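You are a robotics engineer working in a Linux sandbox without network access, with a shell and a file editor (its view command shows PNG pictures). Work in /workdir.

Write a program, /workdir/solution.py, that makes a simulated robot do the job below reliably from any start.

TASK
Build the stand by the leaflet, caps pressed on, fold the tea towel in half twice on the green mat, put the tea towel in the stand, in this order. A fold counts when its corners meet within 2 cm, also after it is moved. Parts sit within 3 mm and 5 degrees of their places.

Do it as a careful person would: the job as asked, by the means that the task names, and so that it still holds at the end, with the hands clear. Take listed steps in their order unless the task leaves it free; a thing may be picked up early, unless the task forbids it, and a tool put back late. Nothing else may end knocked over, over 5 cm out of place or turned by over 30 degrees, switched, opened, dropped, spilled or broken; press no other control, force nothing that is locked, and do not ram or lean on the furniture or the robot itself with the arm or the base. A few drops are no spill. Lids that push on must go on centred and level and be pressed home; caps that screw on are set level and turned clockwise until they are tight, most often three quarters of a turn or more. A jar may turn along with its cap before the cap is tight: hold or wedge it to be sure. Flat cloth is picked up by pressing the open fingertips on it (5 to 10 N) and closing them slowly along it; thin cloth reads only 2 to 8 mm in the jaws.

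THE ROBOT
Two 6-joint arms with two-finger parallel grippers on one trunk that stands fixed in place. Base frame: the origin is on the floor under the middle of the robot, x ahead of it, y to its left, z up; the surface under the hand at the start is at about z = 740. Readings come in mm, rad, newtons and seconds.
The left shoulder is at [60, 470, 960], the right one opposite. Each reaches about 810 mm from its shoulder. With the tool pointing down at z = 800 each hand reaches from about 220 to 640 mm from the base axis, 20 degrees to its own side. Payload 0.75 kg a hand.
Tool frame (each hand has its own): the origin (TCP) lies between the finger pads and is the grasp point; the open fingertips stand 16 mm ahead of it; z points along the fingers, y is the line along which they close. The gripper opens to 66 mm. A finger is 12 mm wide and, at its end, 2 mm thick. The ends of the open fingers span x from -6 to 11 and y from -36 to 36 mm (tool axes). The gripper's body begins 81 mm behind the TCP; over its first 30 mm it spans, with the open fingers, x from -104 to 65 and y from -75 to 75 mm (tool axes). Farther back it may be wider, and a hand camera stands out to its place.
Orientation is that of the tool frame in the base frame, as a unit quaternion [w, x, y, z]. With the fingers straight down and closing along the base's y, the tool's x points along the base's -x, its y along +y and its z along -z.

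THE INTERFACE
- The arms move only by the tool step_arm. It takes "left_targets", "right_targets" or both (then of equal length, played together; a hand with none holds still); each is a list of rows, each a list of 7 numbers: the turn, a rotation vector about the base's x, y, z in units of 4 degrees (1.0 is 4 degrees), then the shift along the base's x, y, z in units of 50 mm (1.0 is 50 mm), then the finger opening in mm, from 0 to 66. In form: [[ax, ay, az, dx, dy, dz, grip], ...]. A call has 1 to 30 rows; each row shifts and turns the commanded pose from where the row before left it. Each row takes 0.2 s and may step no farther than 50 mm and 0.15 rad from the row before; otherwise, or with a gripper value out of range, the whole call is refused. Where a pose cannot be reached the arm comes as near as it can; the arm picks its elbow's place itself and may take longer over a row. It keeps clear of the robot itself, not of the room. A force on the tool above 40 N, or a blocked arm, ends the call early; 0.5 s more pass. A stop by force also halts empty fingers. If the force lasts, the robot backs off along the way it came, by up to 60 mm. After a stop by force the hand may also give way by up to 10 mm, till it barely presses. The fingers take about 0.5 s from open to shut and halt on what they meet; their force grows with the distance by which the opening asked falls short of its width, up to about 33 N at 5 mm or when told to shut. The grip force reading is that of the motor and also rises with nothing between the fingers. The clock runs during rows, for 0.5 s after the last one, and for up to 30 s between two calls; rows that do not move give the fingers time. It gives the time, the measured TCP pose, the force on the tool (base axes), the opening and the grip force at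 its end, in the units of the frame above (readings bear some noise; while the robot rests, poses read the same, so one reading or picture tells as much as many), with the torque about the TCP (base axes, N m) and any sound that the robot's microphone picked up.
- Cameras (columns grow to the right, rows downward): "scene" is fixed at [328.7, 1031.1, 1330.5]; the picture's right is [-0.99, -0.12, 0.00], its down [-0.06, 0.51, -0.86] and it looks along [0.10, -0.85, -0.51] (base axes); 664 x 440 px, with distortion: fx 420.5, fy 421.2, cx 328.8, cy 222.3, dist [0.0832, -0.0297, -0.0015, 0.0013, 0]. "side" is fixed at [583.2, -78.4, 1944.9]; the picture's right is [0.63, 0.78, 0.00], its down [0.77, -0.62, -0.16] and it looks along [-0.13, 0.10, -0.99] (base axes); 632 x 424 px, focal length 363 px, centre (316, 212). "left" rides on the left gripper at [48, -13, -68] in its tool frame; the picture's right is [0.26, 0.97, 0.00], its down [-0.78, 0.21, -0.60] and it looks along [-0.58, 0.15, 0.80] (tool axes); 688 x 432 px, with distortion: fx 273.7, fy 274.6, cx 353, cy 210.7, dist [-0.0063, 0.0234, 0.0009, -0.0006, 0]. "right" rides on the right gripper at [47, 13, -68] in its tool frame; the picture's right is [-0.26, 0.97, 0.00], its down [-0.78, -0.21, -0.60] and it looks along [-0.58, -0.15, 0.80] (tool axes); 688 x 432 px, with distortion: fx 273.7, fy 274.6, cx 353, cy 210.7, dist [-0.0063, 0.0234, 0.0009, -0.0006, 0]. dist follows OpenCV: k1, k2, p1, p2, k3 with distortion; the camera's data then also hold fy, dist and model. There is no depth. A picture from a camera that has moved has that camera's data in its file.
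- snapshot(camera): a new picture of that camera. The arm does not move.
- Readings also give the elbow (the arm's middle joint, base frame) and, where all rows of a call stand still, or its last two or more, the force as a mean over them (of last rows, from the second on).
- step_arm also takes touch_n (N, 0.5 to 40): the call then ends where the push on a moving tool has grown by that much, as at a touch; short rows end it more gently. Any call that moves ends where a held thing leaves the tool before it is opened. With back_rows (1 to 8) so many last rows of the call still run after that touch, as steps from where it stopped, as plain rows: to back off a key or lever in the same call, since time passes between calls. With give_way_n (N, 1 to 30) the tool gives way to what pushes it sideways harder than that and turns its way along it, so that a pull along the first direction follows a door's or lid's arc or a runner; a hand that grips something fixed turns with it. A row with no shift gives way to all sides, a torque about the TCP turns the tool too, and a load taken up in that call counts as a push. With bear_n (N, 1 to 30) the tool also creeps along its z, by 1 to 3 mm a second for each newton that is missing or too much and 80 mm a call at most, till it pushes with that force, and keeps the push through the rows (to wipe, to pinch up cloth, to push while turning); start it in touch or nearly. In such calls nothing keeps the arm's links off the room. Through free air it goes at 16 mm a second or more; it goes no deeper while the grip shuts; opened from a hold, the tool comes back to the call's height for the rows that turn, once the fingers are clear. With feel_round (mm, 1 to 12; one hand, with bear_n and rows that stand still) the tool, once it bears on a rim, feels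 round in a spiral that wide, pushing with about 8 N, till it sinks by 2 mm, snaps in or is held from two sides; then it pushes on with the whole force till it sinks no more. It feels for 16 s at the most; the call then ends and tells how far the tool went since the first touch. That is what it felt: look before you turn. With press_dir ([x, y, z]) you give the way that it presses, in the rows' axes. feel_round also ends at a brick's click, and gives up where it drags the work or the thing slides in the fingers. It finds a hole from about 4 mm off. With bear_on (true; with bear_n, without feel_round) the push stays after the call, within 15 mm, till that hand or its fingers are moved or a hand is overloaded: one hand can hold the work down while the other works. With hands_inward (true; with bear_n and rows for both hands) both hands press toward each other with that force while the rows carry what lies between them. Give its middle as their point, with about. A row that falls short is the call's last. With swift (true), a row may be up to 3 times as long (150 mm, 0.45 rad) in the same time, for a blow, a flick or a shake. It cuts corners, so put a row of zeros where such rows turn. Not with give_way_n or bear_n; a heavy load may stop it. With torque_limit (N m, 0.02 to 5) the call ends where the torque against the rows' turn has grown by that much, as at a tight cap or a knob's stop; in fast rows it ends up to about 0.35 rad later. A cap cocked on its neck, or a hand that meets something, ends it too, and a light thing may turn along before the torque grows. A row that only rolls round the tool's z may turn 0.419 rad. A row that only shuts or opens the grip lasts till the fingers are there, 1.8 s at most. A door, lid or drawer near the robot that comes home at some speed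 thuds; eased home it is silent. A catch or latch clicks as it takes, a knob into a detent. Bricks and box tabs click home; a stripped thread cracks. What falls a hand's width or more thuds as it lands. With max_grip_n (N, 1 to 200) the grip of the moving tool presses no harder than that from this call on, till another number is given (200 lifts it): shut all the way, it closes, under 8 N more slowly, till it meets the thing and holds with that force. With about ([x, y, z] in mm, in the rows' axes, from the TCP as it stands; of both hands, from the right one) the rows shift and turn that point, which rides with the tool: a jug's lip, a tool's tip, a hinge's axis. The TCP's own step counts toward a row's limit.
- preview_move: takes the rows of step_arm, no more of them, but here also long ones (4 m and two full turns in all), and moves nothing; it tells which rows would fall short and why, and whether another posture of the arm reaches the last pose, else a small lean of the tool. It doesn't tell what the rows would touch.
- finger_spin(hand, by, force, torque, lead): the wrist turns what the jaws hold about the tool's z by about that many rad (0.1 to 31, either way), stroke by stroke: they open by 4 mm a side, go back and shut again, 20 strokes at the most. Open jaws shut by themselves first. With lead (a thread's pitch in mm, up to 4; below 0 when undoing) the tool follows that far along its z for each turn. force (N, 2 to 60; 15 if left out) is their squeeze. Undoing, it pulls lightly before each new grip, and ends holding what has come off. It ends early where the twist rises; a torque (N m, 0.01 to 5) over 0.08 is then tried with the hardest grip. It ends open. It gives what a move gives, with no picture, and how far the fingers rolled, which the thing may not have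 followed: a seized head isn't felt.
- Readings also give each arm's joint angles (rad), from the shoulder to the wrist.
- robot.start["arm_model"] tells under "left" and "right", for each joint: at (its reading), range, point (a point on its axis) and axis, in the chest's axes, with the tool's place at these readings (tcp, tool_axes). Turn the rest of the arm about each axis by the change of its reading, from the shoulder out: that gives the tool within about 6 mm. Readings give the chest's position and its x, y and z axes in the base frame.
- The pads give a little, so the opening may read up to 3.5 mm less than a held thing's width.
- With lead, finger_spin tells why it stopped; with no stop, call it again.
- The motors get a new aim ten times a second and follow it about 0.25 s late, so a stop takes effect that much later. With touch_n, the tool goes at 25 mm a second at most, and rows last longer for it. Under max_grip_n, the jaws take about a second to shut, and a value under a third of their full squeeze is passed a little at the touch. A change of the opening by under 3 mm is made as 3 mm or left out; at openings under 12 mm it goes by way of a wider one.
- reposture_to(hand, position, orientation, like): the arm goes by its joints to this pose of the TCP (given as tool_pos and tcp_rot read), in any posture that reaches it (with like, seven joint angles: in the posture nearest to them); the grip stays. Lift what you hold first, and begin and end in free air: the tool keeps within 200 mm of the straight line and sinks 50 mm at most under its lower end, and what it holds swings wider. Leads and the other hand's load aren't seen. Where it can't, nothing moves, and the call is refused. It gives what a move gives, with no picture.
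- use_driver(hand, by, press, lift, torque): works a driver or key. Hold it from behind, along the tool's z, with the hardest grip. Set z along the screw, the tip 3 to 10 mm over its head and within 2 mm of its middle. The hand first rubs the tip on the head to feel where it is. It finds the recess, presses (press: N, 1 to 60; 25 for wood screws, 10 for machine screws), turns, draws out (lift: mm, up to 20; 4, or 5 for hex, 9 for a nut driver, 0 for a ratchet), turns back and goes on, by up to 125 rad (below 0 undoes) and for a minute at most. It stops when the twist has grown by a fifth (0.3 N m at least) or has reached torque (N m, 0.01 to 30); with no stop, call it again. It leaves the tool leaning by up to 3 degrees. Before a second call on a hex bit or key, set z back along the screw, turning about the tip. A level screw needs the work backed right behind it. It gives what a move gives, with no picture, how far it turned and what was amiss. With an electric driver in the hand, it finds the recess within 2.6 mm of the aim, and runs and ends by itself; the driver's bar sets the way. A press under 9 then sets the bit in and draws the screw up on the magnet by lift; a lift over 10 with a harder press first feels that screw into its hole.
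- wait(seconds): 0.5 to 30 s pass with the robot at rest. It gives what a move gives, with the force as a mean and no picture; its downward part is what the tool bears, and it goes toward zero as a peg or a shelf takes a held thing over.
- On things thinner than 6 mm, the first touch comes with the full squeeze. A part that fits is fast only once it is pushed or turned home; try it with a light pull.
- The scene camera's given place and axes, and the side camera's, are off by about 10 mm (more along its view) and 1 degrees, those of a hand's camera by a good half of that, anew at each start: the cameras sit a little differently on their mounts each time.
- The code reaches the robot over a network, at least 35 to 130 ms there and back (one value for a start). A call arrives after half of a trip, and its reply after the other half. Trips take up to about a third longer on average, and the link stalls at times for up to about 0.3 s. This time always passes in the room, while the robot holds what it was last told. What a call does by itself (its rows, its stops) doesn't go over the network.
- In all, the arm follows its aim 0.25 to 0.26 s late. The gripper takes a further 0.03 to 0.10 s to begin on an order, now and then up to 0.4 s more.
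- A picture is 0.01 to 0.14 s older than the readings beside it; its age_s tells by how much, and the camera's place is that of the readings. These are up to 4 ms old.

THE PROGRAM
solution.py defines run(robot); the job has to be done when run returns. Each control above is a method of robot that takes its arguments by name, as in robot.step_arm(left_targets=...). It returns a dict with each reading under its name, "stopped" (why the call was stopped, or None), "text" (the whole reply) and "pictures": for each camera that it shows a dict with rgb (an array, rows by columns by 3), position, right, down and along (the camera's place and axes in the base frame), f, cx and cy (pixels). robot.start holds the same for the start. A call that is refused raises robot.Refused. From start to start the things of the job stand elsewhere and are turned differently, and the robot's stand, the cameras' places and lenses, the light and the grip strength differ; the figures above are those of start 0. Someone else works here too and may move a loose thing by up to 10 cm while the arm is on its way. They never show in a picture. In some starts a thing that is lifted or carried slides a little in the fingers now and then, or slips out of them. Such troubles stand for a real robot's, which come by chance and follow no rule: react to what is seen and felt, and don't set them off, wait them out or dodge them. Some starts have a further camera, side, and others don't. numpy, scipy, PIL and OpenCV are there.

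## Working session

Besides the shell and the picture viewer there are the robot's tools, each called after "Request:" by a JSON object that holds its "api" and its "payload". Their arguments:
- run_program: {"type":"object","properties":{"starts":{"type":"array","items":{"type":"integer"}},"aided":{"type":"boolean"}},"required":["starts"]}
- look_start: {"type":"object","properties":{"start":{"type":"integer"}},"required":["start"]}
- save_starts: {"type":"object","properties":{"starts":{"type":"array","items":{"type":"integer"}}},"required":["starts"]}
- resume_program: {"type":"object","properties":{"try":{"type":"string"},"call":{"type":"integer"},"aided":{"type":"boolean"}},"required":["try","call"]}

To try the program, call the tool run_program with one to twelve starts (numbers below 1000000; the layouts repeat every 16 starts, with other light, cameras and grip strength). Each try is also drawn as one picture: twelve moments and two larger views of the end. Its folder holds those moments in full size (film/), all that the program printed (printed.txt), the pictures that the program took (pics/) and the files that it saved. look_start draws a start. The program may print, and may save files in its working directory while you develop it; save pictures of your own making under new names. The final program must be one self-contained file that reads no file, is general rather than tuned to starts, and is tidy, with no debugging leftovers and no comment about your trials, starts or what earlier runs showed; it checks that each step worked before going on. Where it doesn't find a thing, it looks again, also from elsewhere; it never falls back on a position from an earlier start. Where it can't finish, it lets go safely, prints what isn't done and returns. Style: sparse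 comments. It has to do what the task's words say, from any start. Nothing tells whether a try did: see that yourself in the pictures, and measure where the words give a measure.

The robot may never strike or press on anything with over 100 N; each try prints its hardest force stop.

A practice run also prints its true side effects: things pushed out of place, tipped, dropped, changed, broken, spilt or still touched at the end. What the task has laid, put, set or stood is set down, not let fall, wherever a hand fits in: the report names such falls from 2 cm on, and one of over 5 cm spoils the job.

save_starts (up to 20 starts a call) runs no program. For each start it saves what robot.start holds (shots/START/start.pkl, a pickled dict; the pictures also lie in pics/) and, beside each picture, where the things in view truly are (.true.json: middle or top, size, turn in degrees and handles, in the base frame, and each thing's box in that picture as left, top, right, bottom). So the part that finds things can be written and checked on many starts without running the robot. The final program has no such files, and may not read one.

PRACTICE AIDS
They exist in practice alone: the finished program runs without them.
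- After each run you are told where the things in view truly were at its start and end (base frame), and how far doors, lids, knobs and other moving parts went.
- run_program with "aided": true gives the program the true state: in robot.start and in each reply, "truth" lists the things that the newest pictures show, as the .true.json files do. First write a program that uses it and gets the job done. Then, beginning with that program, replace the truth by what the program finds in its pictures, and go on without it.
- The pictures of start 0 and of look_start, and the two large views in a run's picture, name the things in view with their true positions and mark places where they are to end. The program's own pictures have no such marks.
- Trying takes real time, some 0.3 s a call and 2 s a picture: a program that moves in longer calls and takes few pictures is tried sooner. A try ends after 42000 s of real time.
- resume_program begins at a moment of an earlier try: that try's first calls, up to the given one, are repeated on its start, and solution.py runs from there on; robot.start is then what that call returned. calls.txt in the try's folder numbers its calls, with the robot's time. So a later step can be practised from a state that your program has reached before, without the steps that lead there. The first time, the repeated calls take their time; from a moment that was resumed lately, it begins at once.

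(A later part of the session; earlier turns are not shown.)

```bash
cd /workdir && cat > dev/t171.py <<'E'
import sys,glob,re,json,numpy as np
np.set_printoptions(precision=1,suppress=True,linewidth=200)
R={'left':[],'right':[]}
for r in sys.argv[1:]:
  for d in sorted(glob.glob(f'/workdir/runs/{r}_*')):
    L=open(d+'/log.txt',errors='ignore').read().split('\n'); jog=None; c0=None; done=False
    for l in L:
        if l.startswith('STROKE'): done=True
        if not done: continue
        if l.startswith('JOG'): jog=[float(v) for v in l.split(']')[1].split()]+[float(v) for v in l.split('[')[1].split(']')[0].split()]; pre=(hand,a,short,end)
        if l.startswith('OPEN'): hand=l.split()[1]; a=np.radians(float(l.split(']')[1].split()[0])); short=float(l.split()[-1]); end=float(l.split()[-5])
        if l.startswith('PEEK') and '[[' in l:
            c=np.array(json.loads(re.search(r'\[\[.*?\]\]',l)[0]),float)
            if jog is not None:
                h,b,s,e=pre; y=np.array([-np.sin(b),np.cos(b),0]); x=np.array([np.cos(b),np.sin(b),0]); m=(c-c0)@y
                if s<=15 and abs((c-c0)[1]@x)<6 and (h=='left' or 'uncombed' in l):
                    R[h].append([int(d[-3:]),s,e,jog[0],jog[1],np.array(jog[2:5])@y,*m[[0,3,2,1]],*((c0-c0[0])@y)[[3,2,1]],*((c-c[0])@y)[[3,2,1]]])
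                jog=None
            c0=c
print('start short end pitch open handerr | moved L1 L2 L3 L4 | before L2 L3 L4 | after')
for h in R: A=np.array(R[h]); print(h,len(A),np.median(A,0)[1:])
A=np.array(R['right']); A=A[np.argsort(A[:,3])]
for a in A: print(' '.join('%4d'%round(v) for v in a))
E
python3 dev/t171.py 158 159 160 165
```

```text
start short end pitch open handerr | moved L1 L2 L3 L4 | before L2 L3 L4 | after
left 44 [ 11.5  -2.    0.   10.7  -2.7   4.    5.1   8.   13.   -3.1  -5.  -15.   -2.   -1.1  -6. ]
right 49 [ 12.5  -1.   -5.    8.5  -2.   10.8  11.2  12.8  16.1  -7.2  -7.6 -15.9  -6.   -5.3 -10.2]
 311   12   -2  -20    7   -1   14   14   15   20   -7   -7  -16   -6   -5   -9
 327   14   -1  -17    9   -2   14   17   18   22  -11  -14  -18   -8   -9  -10
 375   14   -1  -17    8   -1   13   14   18   21   -7  -11  -24   -7   -7  -16
 343   10   -1  -17    8   -1   13   15   16   15   -6   -9  -15   -4   -5  -13
 375    8   -2  -17   11   -1   10    9   11   13   -7   -8  -18   -8   -6  -15
 343    8   -2  -17    8   -1   14   14   13   17   -4   -5  -13   -4   -7  -11
 316   12   -3  -15   11    0   11   11   18   18   -8  -16  -16   -8  -10   -9
 376   12   -1  -15    9   -1   14   15   15   20   -6   -7  -16   -6   -5  -10
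 376    8   -1  -15   11   -2    8    8    9   11   -6   -5  -12   -6   -4   -9
 312   14   -3  -12   10   -3    8    9   11   15   -8  -10  -18   -6   -6  -10
 344   10   -2  -12    8   -1   11   13   14   16   -9  -11  -16   -7   -8  -11
 328    8   -4  -12   10   -2    9   10   11    9   -5  -10  -11   -3   -7  -10
 328    8   -1  -12    8   -2   13   14   16   15   -5   -9  -12   -4   -6  -10
 337   14   -2  -10    9   -3    9   11   11   17  -11  -10  -19   -9   -8  -11
 377    8   -2  -10    8   -3   12   12   13   13  -11   -6  -12  -10   -6  -11
 329   12    0   -7    7   -1   16   17   18   19   -8   -8  -15   -7   -6  -12
 321   12   -1   -7    9   -1   13   12   14   16   -3   -6  -16   -4   -5  -13
 334   10    0   -7   10   -2   11   11   13   14   -5   -8  -15   -5   -6  -13
 366   10    0   -7    8   -3    6    5    6    9   -1    0  -12   -2    0   -9
 353    8   -3   -7    8   -1   17   16   18   17   -6   -9  -12   -7   -8  -12
 345    6    2   -7    9   -3    4    6    8   12   -5   -4   -9   -3    1   -1
 334    8   -1   -7    9   -1   10   11   13   15   -5   -6  -13   -4   -4   -9
 330   14    4   -5    9   -2    8    9   12   16   -6   -6  -14   -5   -2   -6
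 373   14   -3   -5    8   -2   12   16   18   23   -9  -13  -17   -5   -6   -6
 374   10   -2   -5    9   -2    9   10   12   14   -7   -7  -13   -6   -3   -8
 334   14    0   -5    8   -2   12   15   18   20   -7  -12  -18   -4   -6  -10
 310   14   -1   -5    7   -1   14   15   20   21   -9  -13  -19   -7   -7  -11
 322   10   -1   -5    8   -2   14   16   17   17  -11   -8  -13   -9   -5   -9
 342   14    0   -5    8    0   14   15   19   22   -4  -10  -18   -3   -5  -11
 346   12    0   -2   11   -3    5    6   10   12   -5   -8  -17   -4   -3  -10
 365   14   -1   -2    8   -2    8   11   13   17   -9   -7  -18   -6   -2   -9
 325   12   -2   -2    8   -2    8    8   10   14   -9   -9  -16   -9   -7  -10
 370   10   -1   -2   10   -2   11   10   12   15   -3   -3  -13   -4   -2   -9
 372   10   -2    0   10   -2    5    5    8    7   -8   -5  -15   -8   -2  -13
 351   14    0    0    9   -4    8   11   13   16   -7   -6  -16   -3   -1   -7
 331   12   -2    0    8   -2   10   11   14   19   -8   -4  -20   -7    0  -11
 333   14   -2    0    7   -3   15   18   18   20   -7   -9  -20   -4   -6  -15
 352   10    1    0   10   -5    3    5    8   11   -3   -3  -14   -1    1   -6
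 315   14   -2    0    8   -2   14   13   15   22  -14   -6  -17  -15   -5   -9
 323   12   -1    0   10   -3    8    9   10   14   -6   -4  -15   -5   -2   -9
 347   14   -1    0    7   -1   16   19   21   22   -6   -9  -19   -3   -4  -13
 340   14   -1    0    8   -3   11   14   18   19   -9   -6  -17   -6    1   -9
 339   14   -4    0    8   -3    7    9   11   20  -12  -10  -19   -9   -5   -6
 324    8   -3    0    9   -4    2    2    4   13  -11    2   -8  -11    4    3
 367   14    0    0   10   -4    5    8    9   15   -9   -9  -18   -6   -4   -8
 368   12   -2    0   11   -3    7   10   10   13  -10   -7  -16   -7   -5  -10
 372   14    0    0    8   -5    9    9    7   14   -8   -4  -19   -8   -6  -14
 349   14   -2    0    8   -1   15   18   22   25  -10  -14  -19   -7   -7   -9
 348   14   -2   10    8   -2   13   15   20   19   -8  -15  -17   -5   -8  -10
```

```bash
cd /workdir && cat > dev/e73.py <<'E'
class Trial(Job):
    variant = None
    def jog(self, arm, corner, travel, layers):
        force, last = 8, 10
        if self.variant and layers == 4: layers, last, force = self.variant
        say('VARIANT', float(layers), last, force)
        stop, heading = apply(corner, [-JOG_INSET, 4, -1]), bearing(corner[:, 0])
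        widths = np.linspace(last + travel, last, 9)
        poses = best_pitched(arm, lambda pitch: [frame(stop, spin(-corner[:3, 0] * layers * LAYER / (width + 2)))
                                                 @ tip_pose(-width / 2 * corner[:3, 1], heading, pitch) for width in widths])
        if min(map(arm.margin, poses)) < 0:
            say('UNREACHABLE'); return
        self.travel(arm, raised(poses[0], 60), raised(poses[0], 20), opening=widths[0])
        self.settle(arm, within=1.5)
        self.move(arm, poses[0], speed=30)
        self.move_together({arm: poses[:1] * 3}, speed=0, push={arm: -force * UP})
        if self.variant: self.shoot(arm)
        self.drag(arm, poses[1:] + poses[-1:], force, 0, grips={arm: widths[-1]})
        say('JOG', tips(arm) - apply(poses[-1], TIP * UP), float(deg(np.arcsin(-poses[0][2, 0]))), arm.opening); self.shoot(arm)
        say('UNDER', [t['own_corners'] for t in self.truth or [] if 'own_corners' in t])
        arm.goal = arm.pose
        self.move_together({arm: [raised(arm.pose, 15), raised(arm.pose, 60)]}, speed=40, grips={arm: 30})

    def trial(self):
        arm = self.right
        V = [(5.3, 12, 8), (6.7, 14, 8), (5.3, 12, 14)]
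        k = start_number() % 3
        self.variant = V[k]
        self.tidy()
        corner, short, ledge = self.measure_layers(arm, self.folded @ frame([*FOLDED, 0]))
        if ledge > 7:
            self.jog(arm, corner @ frame([0, -short - 2 * JOG_INSET, 0], rz(-np.pi / 2)), ledge + 4, 4)
            corner, short, ledge = self.measure_layers(arm, corner)
        for _ in range(2):
            if short > 17:
                self.jog(arm, corner @ frame([0, 7 - short, 2]), 14, 1.3)
                corner, short, ledge = self.measure_layers(arm, corner)
        for self.variant in (V[k], V[k], V[(k + 1) % 3]):
            if short < -1: break
            self.jog(arm, corner, min(short, 15) + 9, 4)
            peek(self, 'uncombed')
            self.comb(arm, corner)
            corner, short, ledge = self.measure_layers(arm, corner)
        for y in (12, -16, -30):
            poses = best_pitched(arm, lambda pitch: [tip_pose(apply(corner, [-JOG_INSET, y, z]), bearing(corner[:, 0]), pitch) for z in (40, 14, 0 if y > 0 else 4)])
            self.travel(arm, *poses[:2], height=BASE + 50, opening=0)
            self.move(arm, poses[2], speed=30); out = []
            for force in (2, 8, 14):
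                self.move_together({arm: poses[2:] * 3}, speed=0, push={arm: -force * UP})
                out += [apply(inverse(corner), tips(arm))[2], arm.force[2]]
            say('THICK', y, np.array(out))
            self.move(arm, poses[0], speed=60)

def run(robot):
    try:
        job = Trial(robot)
        steps = job.steps()
        job.work(steps[:2] + steps[-6:-1])
        job.trial()
        say('END', job.calls, job.clock)
    except Exception:
        say(traceback.format_exc())
E
python3 dev/build.py dev/devtools.py dev/e73.py && python3 -c "import ast;ast.parse(open('solution.py').read())"
```

```text
(no output)
```

Request:
{"api": "run_program", "payload": {"starts": [378,380,381,382,383,384,387,388,389], "aided": true}}

```text
start 378: the program ran to its end; ended at 774 s after 503 calls; force stops 0; side effects: none; picture: runs/169_start378/film.png
truly, at the start (base frame, mm): stand middle [441.0, -409.0, 779.0], turned -89.0 degrees; long slat middle [285.0, 395.0, 754.0], turned -90.0 degrees; long slat middle [328.0, 395.0, 754.0], turned -90.0 degrees; long slat middle [371.0, 395.0, 754.0], turned -90.0 degrees; long slat middle [413.0, 395.0, 754.0], turned -90.0 degrees; short slat middle [456.0, 435.0, 754.0], turned -90.0 degrees; short slat middle [499.0, 435.0, 754.0], turned -90.0 degrees; short slat middle [630.0, 238.0, 753.0], turned -7.0 degrees; short slat middle [728.0, 476.0, 745.0], turned -80.0 degrees; price board middle [441.0, -409.0, 778.0], turned -89.0 degrees; dowel cap middle [480.0, 270.0, 758.0], turned -90.0 degrees; dowel cap middle [655.0, 333.0, 749.0], turned 128.0 degrees; tea towel middle [415.0, -22.0, 741.0], its own corners [[251.0, 170.0, 741.0], [294.0, -228.0, 741.0], [570.0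, -210.0, 741.0], [528.0, 189.0, 741.0]], 100% lying open; green mat top [435.0, -20.0, 740.0], turned -90.0 degrees; stand top [441.0, -409.0, 752.0], turned -89.0 degrees; slat board middle [435.0, 395.0, 744.0], turned -90.0 degrees
truly, at the end (base frame, mm): stand middle [441.0, -409.0, 779.0], turned -89.0 degrees; long slat middle [285.0, 395.0, 754.0], turned -90.0 degrees; long slat middle [328.0, 395.0, 754.0], turned -90.0 degrees; long slat middle [371.0, 395.0, 754.0], turned -90.0 degrees; long slat middle [413.0, 395.0, 754.0], turned -90.0 degrees; short slat middle [456.0, 435.0, 754.0], turned -90.0 degrees; short slat middle [499.0, 435.0, 754.0], turned -90.0 degrees; short slat middle [630.0, 238.0, 753.0], turned -7.0 degrees; short slat middle [728.0, 476.0, 745.0], turned -80.0 degrees; price board middle [443.0, -599.0, 766.0], turned -180.0 degrees; dowel cap middle [480.0, 270.0, 758.0], turned -90.0 degrees; dowel cap middle [655.0, 333.0, 749.0], turned 128.0 degrees; tea towel middle [430.0, -406.0, 758.0], its own corners [[330.0, -344.0, 753.0], [340.0, -348.0, 765.0], [332.0, -345.0, 757.0], [332.0, -344.0, 755.0]], 26% lying open; green mat top [435.0, -20.0, 740.0], turned -90.0 degrees; stand top [441.0, -409.0, 752.0], turned -89.0 degrees; slat board middle [435.0, 395.0, 744.0], turned -90.0 degrees

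start 380: the program ran to its end; ended at 694 s after 479 calls; force stops 0; side effects: none; picture: runs/169_start380/film.png
truly, at the start (base frame, mm): stand middle [481.0, -457.0, 779.0], turned -79.0 degrees; long slat middle [315.0, 302.0, 745.0], turned 96.0 degrees; long slat middle [391.0, 348.0, 754.0], turned -82.0 degrees; long slat middle [434.0, 354.0, 754.0], turned -82.0 degrees; long slat middle [476.0, 360.0, 754.0], turned -82.0 degrees; short slat middle [513.0, 406.0, 754.0], turned -82.0 degrees; short slat middle [555.0, 412.0, 754.0], turned -82.0 degrees; short slat middle [597.0, 418.0, 754.0], turned -82.0 degrees; short slat middle [680.0, 393.0, 751.0], turned -69.0 degrees; price board middle [481.0, -457.0, 778.0], turned -79.0 degrees; dowel cap middle [575.0, 238.0, 758.0], turned -51.0 degrees; dowel cap middle [651.0, 239.0, 758.0], turned 46.0 degrees; tea towel middle [481.0, -37.0, 741.0], its own corners [[408.0, 201.0, 757.0], [288.0, -178.0, 741.0], [550.0, -270.0, 741.0], [668.0, 111.0, 741.0]], 100% lying open; green mat top [485.0, -70.0, 740.0], turned -90.0 degrees; stand top [481.0, -457.0, 752.0], turned -79.0 degrees; slat board middle [497.0, 363.0, 744.0], turned -82.0 degrees
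truly, at the end (base frame, mm): stand middle [481.0, -457.0, 779.0], turned -79.0 degrees; long slat middle [315.0, 302.0, 745.0], turned 96.0 degrees; long slat middle [391.0, 348.0, 754.0], turned -82.0 degrees; long slat middle [434.0, 354.0, 754.0], turned -82.0 degrees; long slat middle [476.0, 360.0, 754.0], turned -82.0 degrees; short slat middle [513.0, 406.0, 754.0], turned -82.0 degrees; short slat middle [555.0, 412.0, 754.0], turned -82.0 degrees; short slat middle [597.0, 418.0, 754.0], turned -82.0 degrees; short slat middle [680.0, 393.0, 751.0], turned -69.0 degrees; price board middle [517.0, -643.0, 766.0], turned -169.0 degrees; dowel cap middle [575.0, 238.0, 758.0], turned -51.0 degrees; dowel cap middle [651.0, 239.0, 758.0], turned 46.0 degrees; tea towel middle [454.0, -457.0, 759.0], its own corners [[343.0, -419.0, 753.0], [354.0, -418.0, 763.0], [348.0, -419.0, 759.0], [346.0, -416.0, 755.0]], 26% lying open; green mat top [485.0, -70.0, 740.0], turned -90.0 degrees; stand top [481.0, -457.0, 752.0], turned -79.0 degrees; slat board middle [497.0, 363.0, 744.0], turned -82.0 degrees

start 381: the program ran to its end; ended at 669 s after 457 calls; force stops 0; side effects: none; picture: runs/169_start381/film.png
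truly, at the start (base frame, mm): stand middle [410.0, -343.0, 779.0], turned -89.0 degrees; long slat middle [281.0, 477.0, 754.0], turned -93.0 degrees; long slat middle [324.0, 475.0, 754.0], turned -93.0 degrees; long slat middle [367.0, 472.0, 754.0], turned -93.0 degrees; long slat middle [409.0, 470.0, 754.0], turned -93.0 degrees; short slat middle [746.0, 437.0, 745.0], turned 68.0 degrees; short slat middle [497.0, 506.0, 754.0], turned -93.0 degrees; short slat middle [539.0, 504.0, 754.0], turned -93.0 degrees; short slat middle [582.0, 502.0, 754.0], turned -93.0 degrees; price board middle [410.0, -343.0, 778.0], turned -89.0 degrees; dowel cap middle [452.0, 323.0, 758.0], turned -36.0 degrees; dowel cap middle [568.0, 324.0, 758.0], turned 119.0 degrees; tea towel middle [412.0, -16.0, 741.0], its own corners [[233.0, 162.0, 741.0], [308.0, -231.0, 742.0], [582.0, -190.0, 741.0], [507.0, 205.0, 741.0]], 100% lying open; green mat top [435.0, 30.0, 740.0], turned -90.0 degrees; stand top [410.0, -343.0, 752.0], turned -89.0 degrees; slat board middle [431.0, 469.0, 744.0], turned -93.0 degrees
truly, at the end (base frame, mm): stand middle [410.0, -343.0, 779.0], turned -89.0 degrees; long slat middle [281.0, 477.0, 754.0], turned -93.0 degrees; long slat middle [324.0, 475.0, 754.0], turned -93.0 degrees; long slat middle [367.0, 472.0, 754.0], turned -93.0 degrees; long slat middle [409.0, 470.0, 754.0], turned -93.0 degrees; short slat middle [746.0, 437.0, 745.0], turned 68.0 degrees; short slat middle [497.0, 506.0, 754.0], turned -93.0 degrees; short slat middle [539.0, 504.0, 754.0], turned -93.0 degrees; short slat middle [582.0, 502.0, 754.0], turned -93.0 degrees; price board middle [411.0, -534.0, 766.0], turned -179.0 degrees; dowel cap middle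 [452.0, 323.0, 758.0], turned -36.0 degrees; dowel cap middle [568.0, 324.0, 758.0], turned 119.0 degrees; tea towel middle [395.0, -339.0, 757.0], its own corners [[295.0, -280.0, 753.0], [300.0, -283.0, 764.0], [294.0, -281.0, 757.0], [298.0, -280.0, 755.0]], 27% lying open; green mat top [435.0, 30.0, 740.0], turned -90.0 degrees; stand top [410.0, -343.0, 752.0], turned -89.0 degrees; slat board middle [431.0, 469.0, 744.0], turned -93.0 degrees

start 382: the program ran to its end; ended at 666 s after 439 calls; force stops 0; side effects: none; picture: runs/169_start382/film.png
truly, at the start (base frame, mm): stand middle [426.0, -362.0, 779.0], turned -79.0 degrees; long slat middle [308.0, 405.0, 755.0], turned -89.0 degrees; long slat middle [351.0, 406.0, 754.0], turned -90.0 degrees; long slat middle [394.0, 351.0, 754.0], turned -89.0 degrees; long slat middle [436.0, 406.0, 754.0], turned -90.0 degrees; short slat middle [479.0, 447.0, 754.0], turned -90.0 degrees; short slat middle [521.0, 447.0, 754.0], turned -90.0 degrees; short slat middle [564.0, 448.0, 754.0], turned -90.0 degrees; short slat middle [603.0, 493.0, 754.0], turned -91.0 degrees; price board middle [426.0, -362.0, 778.0], turned -79.0 degrees; dowel cap middle [503.0, 300.0, 758.0], turned 128.0 degrees; dowel cap middle [581.0, 303.0, 758.0], turned -156.0 degrees; tea towel middle [418.0, 38.0, 741.0], its own corners [[313.0, 266.0, 750.0], [246.0, -128.0, 741.0], [517.0, -184.0, 741.0], [583.0, 211.0, 741.0]], 100% lying open; green mat top [435.0, -20.0, 740.0], turned -90.0 degrees; stand top [426.0, -362.0, 752.0], turned -79.0 degrees; slat board middle [458.0, 407.0, 744.0], turned -90.0 degrees
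truly, at the end (base frame, mm): stand middle [426.0, -362.0, 779.0], turned -79.0 degrees; long slat middle [308.0, 405.0, 754.0], turned -89.0 degrees; long slat middle [351.0, 406.0, 754.0], turned -90.0 degrees; long slat middle [394.0, 351.0, 754.0], turned -89.0 degrees; long slat middle [436.0, 406.0, 754.0], turned -90.0 degrees; short slat middle [479.0, 447.0, 754.0], turned -90.0 degrees; short slat middle [521.0, 447.0, 754.0], turned -90.0 degrees; short slat middle [564.0, 448.0, 754.0], turned -90.0 degrees; short slat middle [603.0, 493.0, 754.0], turned -91.0 degrees; price board middle [461.0, -550.0, 766.0], turned -170.0 degrees; dowel cap middle [503.0, 300.0, 758.0], turned 128.0 degrees; dowel cap middle [581.0, 303.0, 758.0], turned -156.0 degrees; tea towel middle [413.0, -373.0, 759.0], its own corners [[303.0, -340.0, 753.0], [306.0, -337.0, 765.0], [300.0, -338.0, 757.0], [309.0, -342.0, 755.0]], 26% lying open; green mat top [435.0, -20.0, 740.0], turned -90.0 degrees; stand top [426.0, -362.0, 752.0], turned -79.0 degrees; slat board middle [458.0, 407.0, 744.0], turned -90.0 degrees

start 383: the program ran to its end; ended at 681 s after 451 calls; force stops 0; side effects: none; picture: runs/169_start383/film.png
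truly, at the start (base frame, mm): stand middle [499.0, -368.0, 779.0], turned -113.0 degrees; long slat middle [344.0, 441.0, 754.0], turned -88.0 degrees; long slat middle [387.0, 443.0, 754.0], turned -88.0 degrees; long slat middle [429.0, 444.0, 754.0], turned -88.0 degrees; long slat middle [472.0, 445.0, 754.0], turned -88.0 degrees; short slat middle [514.0, 486.0, 754.0], turned -88.0 degrees; short slat middle [557.0, 487.0, 754.0], turned -88.0 degrees; short slat middle [604.0, 345.0, 754.0], turned -86.0 degrees; short slat middle [642.0, 490.0, 754.0], turned -88.0 degrees; price board middle [499.0, -368.0, 778.0], turned -113.0 degrees; dowel cap middle [540.0, 296.0, 758.0], turned -163.0 degrees; dowel cap middle [734.0, 379.0, 749.0], turned -129.0 degrees; tea towel middle [481.0, -11.0, 741.0], its own corners [[366.0, 214.0, 741.0], [316.0, -185.0, 741.0], [590.0, -229.0, 741.0], [640.0, 169.0, 741.0]], 100% lying open; green mat top [485.0, 30.0, 740.0], turned -90.0 degrees; stand top [499.0, -368.0, 752.0], turned -113.0 degrees; slat board middle [494.0, 446.0, 744.0], turned -88.0 degrees
truly, at the end (base frame, mm): stand middle [499.0, -368.0, 779.0], turned -113.0 degrees; long slat middle [344.0, 441.0, 754.0], turned -88.0 degrees; long slat middle [387.0, 443.0, 754.0], turned -88.0 degrees; long slat middle [429.0, 444.0, 754.0], turned -88.0 degrees; long slat middle [472.0, 445.0, 754.0], turned -88.0 degrees; short slat middle [514.0, 486.0, 754.0], turned -88.0 degrees; short slat middle [557.0, 487.0, 754.0], turned -88.0 degrees; short slat middle [604.0, 345.0, 754.0], turned -86.0 degrees; short slat middle [642.0, 490.0, 754.0], turned -88.0 degrees; price board middle [423.0, -545.0, 766.0], turned 157.0 degrees; dowel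 cap middle [540.0, 296.0, 758.0], turned -163.0 degrees; dowel cap middle [734.0, 379.0, 749.0], turned -129.0 degrees; tea towel middle [487.0, -365.0, 758.0], its own corners [[426.0, -270.0, 753.0], [424.0, -274.0, 763.0], [422.0, -267.0, 759.0], [423.0, -273.0, 755.0]], 26% lying open; green mat top [485.0, 30.0, 740.0], turned -90.0 degrees; stand top [499.0, -368.0, 752.0], turned -113.0 degrees; slat board middle [494.0, 446.0, 744.0], turned -88.0 degrees

start 384: the program ran to its end; ended at 735 s after 502 calls; force stops 0; side effects: none; picture: runs/169_start384/film.png
truly, at the start (base frame, mm): stand middle [499.0, -344.0, 779.0], turned -98.0 degrees; long slat middle [328.0, 432.0, 754.0], turned -87.0 degrees; long slat middle [371.0, 435.0, 754.0], turned -87.0 degrees; long slat middle [414.0, 437.0, 754.0], turned -87.0 degrees; long slat middle [457.0, 440.0, 754.0], turned -87.0 degrees; short slat middle [497.0, 482.0, 754.0], turned -87.0 degrees; short slat middle [540.0, 484.0, 754.0], turned -87.0 degrees; short slat middle [583.0, 486.0, 754.0], turned -87.0 degrees; short slat middle [628.0, 520.0, 754.0], turned 86.0 degrees; price board middle [499.0, -344.0, 778.0], turned -98.0 degrees; dowel cap middle [514.0, 295.0, 758.0], turned -160.0 degrees; dowel cap middle [628.0, 310.0, 758.0], turned -46.0 degrees; tea towel middle [433.0, 32.0, 741.0], its own corners [[327.0, 261.0, 741.0], [262.0, -134.0, 733.0], [532.0, -190.0, 741.0], [599.0, 205.0, 741.0]], 100% lying open; green mat top [485.0, 30.0, 740.0], turned -90.0 degrees; stand top [499.0, -344.0, 752.0], turned -98.0 degrees
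truly, at the end (base frame, mm): stand middle [499.0, -344.0, 779.0], turned -98.0 degrees; long slat middle [328.0, 432.0, 754.0], turned -87.0 degrees; long slat middle [371.0, 435.0, 754.0], turned -87.0 degrees; long slat middle [414.0, 437.0, 754.0], turned -87.0 degrees; long slat middle [457.0, 440.0, 754.0], turned -87.0 degrees; short slat middle [497.0, 482.0, 754.0], turned -87.0 degrees; short slat middle [540.0, 484.0, 754.0], turned -87.0 degrees; short slat middle [583.0, 486.0, 754.0], turned -87.0 degrees; short slat middle [628.0, 520.0, 754.0], turned 86.0 degrees; price board middle [472.0, -532.0, 766.0], turned 172.0 degrees; dowel cap middle [514.0, 295.0, 758.0], turned -160.0 degrees; dowel cap middle [628.0, 310.0, 758.0], turned -46.0 degrees; tea towel middle [488.0, -342.0, 758.0], its own corners [[398.0, -268.0, 753.0], [411.0, -267.0, 767.0], [402.0, -264.0, 759.0], [404.0, -268.0, 756.0]], 26% lying open; green mat top [485.0, 30.0, 740.0], turned -90.0 degrees; stand top [499.0, -344.0, 752.0], turned -98.0 degrees; slat board middle [478.0, 441.0, 744.0], turned -87.0 degrees

start 387: the program ran to its end; ended at 761 s after 503 calls; force stops 0; side effects: none; picture: runs/169_start387/film.png
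truly, at the start (base frame, mm): stand middle [405.0, -316.0, 779.0], turned -94.0 degrees; long slat middle [285.0, 445.0, 754.0], turned -90.0 degrees; long slat middle [328.0, 445.0, 754.0], turned -90.0 degrees; long slat middle [371.0, 445.0, 754.0], turned -90.0 degrees; long slat middle [413.0, 445.0, 754.0], turned -90.0 degrees; short slat middle [456.0, 485.0, 754.0], turned -90.0 degrees; short slat middle [499.0, 485.0, 754.0], turned -90.0 degrees; short slat middle [542.0, 485.0, 754.0], turned -90.0 degrees; short slat middle [621.0, 513.0, 751.0], turned -103.0 degrees; price board middle [405.0, -316.0, 778.0], turned -94.0 degrees; dowel cap middle [459.0, 288.0, 758.0], turned 162.0 degrees; dowel cap middle [674.0, 352.0, 749.0], turned -136.0 degrees; tea towel middle [377.0, 69.0, 740.0], its own corners [[295.0, 304.0, 760.0], [210.0, -77.0, 705.0], [453.0, -162.0, 741.0], [559.0, 224.0, 741.0]], 100% lying open; green mat top [435.0, 30.0, 740.0], turned -90.0 degrees; stand top [405.0, -316.0, 752.0], turned -94.0 degrees; slat board middle [435.0, 445.0, 744.0], turned -90.0 degrees
truly, at the end (base frame, mm): stand middle [405.0, -316.0, 779.0], turned -94.0 degrees; long slat middle [285.0, 445.0, 754.0], turned -90.0 degrees; long slat middle [328.0, 445.0, 754.0], turned -90.0 degrees; long slat middle [371.0, 445.0, 754.0], turned -90.0 degrees; long slat middle [413.0, 445.0, 754.0], turned -90.0 degrees; short slat middle [456.0, 485.0, 754.0], turned -90.0 degrees; short slat middle [499.0, 485.0, 754.0], turned -90.0 degrees; short slat middle [542.0, 485.0, 754.0], turned -90.0 degrees; short slat middle [621.0, 513.0, 751.0], turned -103.0 degrees; price board middle [392.0, -508.0, 766.0], turned 176.0 degrees; dowel cap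 middle [459.0, 288.0, 758.0], turned 162.0 degrees; dowel cap middle [674.0, 352.0, 749.0], turned -136.0 degrees; tea towel middle [393.0, -313.0, 757.0], its own corners [[302.0, -243.0, 753.0], [312.0, -241.0, 764.0], [303.0, -238.0, 758.0], [304.0, -241.0, 755.0]], 26% lying open; green mat top [435.0, 30.0, 740.0], turned -90.0 degrees; stand top [405.0, -316.0, 752.0], turned -94.0 degrees; slat board middle [435.0, 445.0, 744.0], turned -90.0 degrees

start 388: the program ran to its end; ended at 693 s after 453 calls; force stops 0; side effects: none; picture: runs/169_start388/film.png
truly, at the start (base frame, mm): stand middle [430.0, -313.0, 779.0], turned -94.0 degrees; long slat middle [283.0, 462.0, 754.0], turned -87.0 degrees; long slat middle [326.0, 464.0, 754.0], turned -87.0 degrees; long slat middle [368.0, 467.0, 754.0], turned -87.0 degrees; long slat middle [411.0, 469.0, 754.0], turned -87.0 degrees; short slat middle [452.0, 511.0, 754.0], turned -87.0 degrees; short slat middle [494.0, 514.0, 754.0], turned -87.0 degrees; short slat middle [537.0, 516.0, 754.0], turned -87.0 degrees; short slat middle [580.0, 518.0, 754.0], turned -87.0 degrees; price board middle [430.0, -313.0, 778.0], turned -94.0 degrees; dowel cap middle [518.0, 356.0, 758.0], turned 86.0 degrees; dowel cap middle [741.0, 383.0, 749.0], turned -113.0 degrees; tea towel middle [420.0, 69.0, 741.0], its own corners [[259.0, 263.0, 741.0], [296.0, -135.0, 741.0], [572.0, -121.0, 741.0], [535.0, 279.0, 741.0]], 100% lying open; green mat top [435.0, 30.0, 740.0], turned -90.0 degrees; stand top [430.0, -313.0, 752.0], turned -94.0 degrees; stand leaflet middle [741.0, 30.0, 873.0], turned -78.0 degrees
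truly, at the end (base frame, mm): stand middle [430.0, -313.0, 779.0], turned -94.0 degrees; long slat middle [283.0, 462.0, 754.0], turned -87.0 degrees; long slat middle [326.0, 464.0, 754.0], turned -87.0 degrees; long slat middle [368.0, 467.0, 754.0], turned -87.0 degrees; long slat middle [411.0, 469.0, 754.0], turned -87.0 degrees; short slat middle [452.0, 511.0, 754.0], turned -87.0 degrees; short slat middle [494.0, 514.0, 754.0], turned -87.0 degrees; short slat middle [537.0, 516.0, 754.0], turned -87.0 degrees; short slat middle [580.0, 518.0, 754.0], turned -87.0 degrees; price board middle [414.0, -503.0, 766.0], turned 176.0 degrees; dowel cap middle [518.0, 356.0, 758.0], turned 86.0 degrees; dowel cap middle [741.0, 383.0, 749.0], turned -113.0 degrees; tea towel middle [420.0, -318.0, 758.0], its own corners [[320.0, -263.0, 753.0], [326.0, -264.0, 764.0], [321.0, -259.0, 757.0], [327.0, -258.0, 756.0]], 26% lying open; green mat top [435.0, 30.0, 740.0], turned -90.0 degrees; stand top [430.0, -313.0, 752.0], turned -94.0 degrees; slat board middle [433.0, 470.0, 744.0], turned -87.0 degrees

start 389: the program ran to its end; ended at 794 s after 548 calls; force stops 0; side effects: none; picture: runs/169_start389/film.png
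truly, at the start (base frame, mm): stand middle [500.0, -488.0, 779.0], turned -97.0 degrees; long slat middle [338.0, 315.0, 754.0], turned -89.0 degrees; long slat middle [380.0, 316.0, 754.0], turned -89.0 degrees; long slat middle [423.0, 316.0, 754.0], turned -89.0 degrees; long slat middle [466.0, 317.0, 754.0], turned -89.0 degrees; short slat middle [508.0, 357.0, 754.0], turned -89.0 degrees; short slat middle [551.0, 358.0, 754.0], turned -89.0 degrees; short slat middle [594.0, 358.0, 754.0], turned -89.0 degrees; short slat middle [723.0, 323.0, 751.0], turned 159.0 degrees; price board middle [500.0, -488.0, 778.0], turned -97.0 degrees; dowel cap middle [534.0, 192.0, 758.0], turned -89.0 degrees; dowel cap middle [708.0, 175.0, 749.0], turned 138.0 degrees; tea towel middle [446.0, -78.0, 741.0], its own corners [[371.0, 160.0, 753.0], [257.0, -220.0, 727.0], [515.0, -311.0, 741.0], [633.0, 72.0, 741.0]], 100% lying open; green mat top [485.0, -120.0, 740.0], turned -90.0 degrees; stand top [500.0, -488.0, 752.0], turned -97.0 degrees; slat board middle [488.0, 317.0, 744.0], turned -89.0 degrees
truly, at the end (base frame, mm): stand middle [499.0, -488.0, 779.0], turned -97.0 degrees; long slat middle [338.0, 315.0, 754.0], turned -89.0 degrees; long slat middle [380.0, 316.0, 754.0], turned -89.0 degrees; long slat middle [423.0, 316.0, 754.0], turned -89.0 degrees; long slat middle [466.0, 317.0, 754.0], turned -89.0 degrees; short slat middle [508.0, 357.0, 754.0], turned -89.0 degrees; short slat middle [551.0, 358.0, 754.0], turned -89.0 degrees; short slat middle [594.0, 358.0, 754.0], turned -89.0 degrees; short slat middle [723.0, 323.0, 751.0], turned 159.0 degrees; price board middle [474.0, -679.0, 766.0], turned 173.0 degrees; dowel cap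 middle [534.0, 192.0, 758.0], turned -89.0 degrees; dowel cap middle [708.0, 175.0, 749.0], turned 138.0 degrees; tea towel middle [481.0, -483.0, 758.0], its own corners [[388.0, -411.0, 753.0], [404.0, -409.0, 762.0], [392.0, -408.0, 757.0], [393.0, -410.0, 755.0]], 26% lying open; green mat top [485.0, -120.0, 740.0], turned -90.0 degrees; stand top [499.0, -488.0, 752.0], turned -97.0 degrees; slat board middle [488.0, 317.0, 744.0], turned -89.0 degrees
```

```bash
cd /workdir && python3 dev/t169.py 169 2>&1 | tail -40; python3 dev/t171.py 169 2>&1 | tail -40; grep -a THICK runs/169_*/log.txt | cut -c1-140 | head -40
```

```text
378 T[s18 l10](21,9,10) S[s20 l2](23,3,11) S[s14 l4](17,6,11) E(13,15) C[s8 l4](12,4,10) E(10,12) C[s6 l5](10,5,10) E(9,13) C[s6 l6](9,4,10) =14
380 T[s16 l11](22,8,11) S[s20 l2](24,0,11) S[s16 l4](19,2,11) E(12,11) C[s6 l4](13,1,11) E(11,12) C[s6 l4](12,1,11) E(11,10) C[s6 l4](10,0,10) =14
381 T[s10 l10](14,10,10) S[s10 l1](15,2,11) E(6,16) C[s4 l2](5,3,11) E(5,14) C[s2 l2](5,3,11) E(4,12) C[s2 l2](5,3,11) =12
382 T[s6 l1](12,-2,13) E(5,12) C[s4 l0](5,-4,12) E(4,12) C[s4 l1](4,-3,12) E(3,13) C[s2 l0](4,-2,12) =13
383 T[s14 l13](18,14,10) S[s14 l4](18,5,8) E(2,14) C[s4 l4](2,2,10) E(1,12) C[s2 l4](0,4,10) E(0,12) C[s2 l4](1,4,9) =10
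384 T[s18 l10](21,9,13) S[s18 l2](24,-1,16) S[s12 l1](20,0,17) E(14,17) C[s6 l1](12,-2,14) E(12,15) C[s6 l2](12,-3,14) E(12,15) C[s6 l1](12,-3,14) =18
387 T[s20 l8](24,2,12) S[s20 l1](25,-1,15) S[s16 l1](20,-1,12) E(14,19) C[s8 l2](12,-3,11) E(12,15) C[s6 l1](11,-4,11) E(10,14) C[s6 l2](10,-3,12) =16
388 T[s16 l6](18,4,11) E(7,12) C[s6 l4](7,1,10) E(4,12) C[s4 l3](4,1,10) E(4,13) C[s4 l3](5,1,11) =12
389 T[s30 l15](33,15,7) S[s32 l1](36,3,11) S[s28 l3](30,4,9) S[s24 l4](28,3,9) E(21,9) C[s18 l2](23,-1,9) E(16,9) C[s12 l1](17,-3,9) E(13,10) =17
[8.9, -0.2, 11.0, 1.0, -2.4, 3.0, -1.0] [3.7, 3.4, 1.4, 2.1, 2.5, 2.0, 2.1]
start short end pitch open handerr | moved L1 L2 L3 L4 | before L2 L3 L4 | after
left 9 [ 10.5  -3.    0.   10.5  -2.3   3.1   4.1   7.    9.3  -3.1  -5.  -15.   -2.1  -0.1  -7.3]
right 22 [  5.5  -1.    0.   11.6  -0.7   7.5   8.    9.3   9.5  -4.7  -2.5 -11.6  -3.3  -0.7  -7.4]
 380    6   -2  -15   11    0    9   10   10   11   -4   -7  -13   -4   -6  -11
 380    6   -3  -15   11   -1    9    9   10   10   -3   -6  -12   -4   -5  -11
 382    4   -1   -7   11    1    9    9   10   10   -6    1   -4   -6    3   -3
 382    6   -3   -7   13    0    6    7   10   12   -6   -3  -12   -5    1   -5
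 382    4    0   -7   12    2   10   11   11   11   -6    0   -5   -4    2   -4
 378   14    0   -5   12   -2    9   11   12   13   -5   -7  -17   -3   -4  -13
 389   12    0   -5   10   -2    8    9   10   11   -5   -5  -17   -4   -3  -13
 378    8   -1   -5   11   -2    7    7    7    9   -2   -2  -12   -2   -2  -10
 378    6   -2   -5   13   -2    8    8    8    9   -2   -2  -10   -2   -2   -9
 381    2   -1    0   14    0    7    7    8    8   -3    0   -5   -3    1   -4
 381   10   -2    0   12   -2    6   10   11   15   -7   -6  -15   -3   -1   -6
 381    4    1    0   11   -1    8    8    9    8   -3   -1   -5   -3    0   -5
 383    4    2    0   12    0    9    9    9   10    1    2   -2    1    3   -1
 383    2   -1    0   12    0    7    6    7    7    2    4    0    1    4    0
 384   12   -2    0   11   -3    7    8   10   13   -7   -7  -20   -6   -4  -14
 383   14    0    0   12   -1    6   12   16   22   -5   -7  -18    1    3   -2
 384    6   -3    0   12   -1    7    7    8    7   -5   -4  -12   -5   -2  -12
 384    6   -1    0   14    2    8    8    8    8   -6   -3  -12   -6   -3  -12
 387    6   -3    0   12   -1    6    6    6    7   -2    0  -11   -2    0  -10
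 387    8   -1    0   11   -1    8    7    9    8   -2   -1  -12   -3    0  -12
 388    6   -1    0   14   -2    5    7    7    8   -7   -3   -7   -5   -1   -4
 388    4   -2    0   12   -1    7    7    8    7   -6   -1   -4   -6    0   -4
runs/169_start378/log.txt:THICK 12 [ 0.03  9.6  -0.07 16.2  -0.05 23.8 ]
runs/169_start378/log.txt:THICK -16 [ 4.32 10.5   4.05 18.8   3.92 21.  ]
runs/169_start378/log.txt:THICK -30 [ 4.34  7.8   3.94 15.2   3.84 19.5 ]
runs/169_start380/log.txt:THICK 12 [-1.93  1.7  -2.72  7.1  -2.84 13.  ]
runs/169_start380/log.txt:THICK -16 [ 3.    2.9   1.89  6.3   1.22 13.9 ]
runs/169_start380/log.txt:THICK -30 [ 2.17  6.    1.57 10.6   1.12 17.9 ]
runs/169_start381/log.txt:THICK 12 [-0.85 11.   -0.8  18.1  -0.78 20.6 ]
runs/169_start381/log.txt:THICK -16 [ 3.7   5.4   3.4   8.5   3.24 14.4 ]
runs/169_start381/log.txt:THICK -30 [ 3.59  9.4   3.43 13.4   3.21 19.1 ]
runs/169_start382/log.txt:THICK 12 [-0.07  2.1  -0.47 10.8  -0.47 14.3 ]
runs/169_start382/log.txt:THICK -16 [ 3.35  9.    3.06 15.1   2.86 21.6 ]
runs/169_start382/log.txt:THICK -30 [ 4.17  7.8   3.77 13.4   3.38 19.  ]
runs/169_start383/log.txt:THICK 12 [-0.49 10.9  -0.59 16.1  -0.59 19.7 ]
runs/169_start383/log.txt:THICK -16 [ 3.72  7.6   3.32 15.3   3.22 21.2 ]
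runs/169_start383/log.txt:THICK -30 [ 3.94  7.3   3.53 15.3   3.33 19.7 ]
runs/169_start384/log.txt:THICK 12 [-0.77  9.5  -0.75 15.9  -0.85 21.6 ]
runs/169_start384/log.txt:THICK -16 [ 3.64  7.    3.24 14.3   3.04 19.3 ]
runs/169_start384/log.txt:THICK -30 [ 3.51  6.4   3.21 12.4   2.91 18.6 ]
runs/169_start387/log.txt:THICK 12 [ 0.55 12.8   0.56 19.2   0.46 24.1 ]
runs/169_start387/log.txt:THICK -16 [ 4.47 19.    4.37 20.6   4.25 24.3 ]
runs/169_start387/log.txt:THICK -30 [ 4.66 13.9   4.47 18.2   4.39 22.9 ]
runs/169_start388/log.txt:THICK 12 [-1.11  5.8  -1.21 11.3  -1.32 16.9 ]
runs/169_start388/log.txt:THICK -16 [ 3.53  7.2   3.12 13.6   2.92 18.9 ]
runs/169_start388/log.txt:THICK -30 [ 3.65  6.7   2.95 14.5   2.76 18.2 ]
runs/169_start389/log.txt:THICK 12 [-0.12 13.5  -0.12 16.8  -0.21 21.7 ]
runs/169_start389/log.txt:THICK -16 [ 4.03 12.9   3.87 17.4   3.77 21.1 ]
runs/169_start389/log.txt:THICK -30 [ 4.52  7.1   4.01 14.6   3.85 18.2 ]
```

```bash
cd /workdir && cat dev/e73.py && grep -n "^def " src/h_towel.py
```

```text
class Trial(Job):
    variant = None
    def jog(self, arm, corner, travel, layers):
        force, last = 8, 10
        if self.variant and layers == 4: layers, last, force = self.variant
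        say('VARIANT', float(layers), last, force)
        stop, heading = apply(corner, [-JOG_INSET, 4, -1]), bearing(corner[:, 0])
        widths = np.linspace(last + travel, last, 9)
        poses = best_pitched(arm, lambda pitch: [frame(stop, spin(-corner[:3, 0] * layers * LAYER / (width + 2)))
                                                 @ tip_pose(-width / 2 * corner[:3, 1], heading, pitch) for width in widths])
        if min(map(arm.margin, poses)) < 0:
            say('UNREACHABLE'); return
        self.travel(arm, raised(poses[0], 60), raised(poses[0], 20), opening=widths[0])
        self.settle(arm, within=1.5)
        self.move(arm, poses[0], speed=30)
        self.move_together({arm: poses[:1] * 3}, speed=0, push={arm: -force * UP})
        if self.variant: self.shoot(arm)
        self.drag(arm, poses[1:] + poses[-1:], force, 0, grips={arm: widths[-1]})
        say('JOG', tips(arm) - apply(poses[-1], TIP * UP), float(deg(np.arcsin(-poses[0][2, 0]))), arm.opening); self.shoot(arm)
        say('UNDER', [t['own_corners'] for t in self.truth or [] if 'own_corners' in t])
        arm.goal = arm.pose
        self.move_together({arm: [raised(arm.pose, 15), raised(arm.pose, 60)]}, speed=40, grips={arm: 30})

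    def trial(self):
        arm = self.right
        V = [(5.3, 12, 8), (6.7, 14, 8), (5.3, 12, 14)]
        k = start_number() % 3
        self.variant = V[k]
        self.tidy()
        corner, short, ledge = self.measure_layers(arm, self.folded @ frame([*FOLDED, 0]))
        if ledge > 7:
            self.jog(arm, corner @ frame([0, -short - 2 * JOG_INSET, 0], rz(-np.pi / 2)), ledge + 4, 4)
            corner, short, ledge = self.measure_layers(arm, corner)
        for _ in range(2):
            if short > 17:
                self.jog(arm, corner @ frame([0, 7 - short, 2]), 14, 1.3)
                corner, short, ledge = self.measure_layers(arm, corner)
        for self.variant in (V[k], V[k], V[(k + 1) % 3]):
            if short < -1: break
            self.jog(arm, corner, min(short, 15) + 9, 4)
            peek(self, 'uncombed')
            self.comb(arm, corner)
            corner, short, ledge = self.measure_layers(arm, corner)
        for y in (12, -16, -30):
            poses = best_pitched(arm, lambda pitch: [tip_pose(apply(corner, [-JOG_INSET, y, z]), bearing(corner[:, 0]), pitch) for z in (40, 14, 0 if y > 0 else 4)])
            self.travel(arm, *poses[:2], height=BASE + 50, opening=0)
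            self.move(arm, poses[2], speed=30); out = []
            for force in (2, 8, 14):
                self.move_together({arm: poses[2:] * 3}, speed=0, push={arm: -force * UP})
                out += [apply(inverse(corner), tips(arm))[2], arm.force[2]]
            say('THICK', y, np.array(out))
            self.move(arm, poses[0], speed=60)

def run(robot):
    try:
        job = Trial(robot)
        steps = job.steps()
        job.work(steps[:2] + steps[-6:-1])
        job.trial()
        say('END', job.calls, job.clock)
    except Exception:
        say(traceback.format_exc())
16:def over(arm, point, heading, pitch=0.0, roll=0.0):
23:def best_pitched(arm, path):
29:def tips(arm):
```

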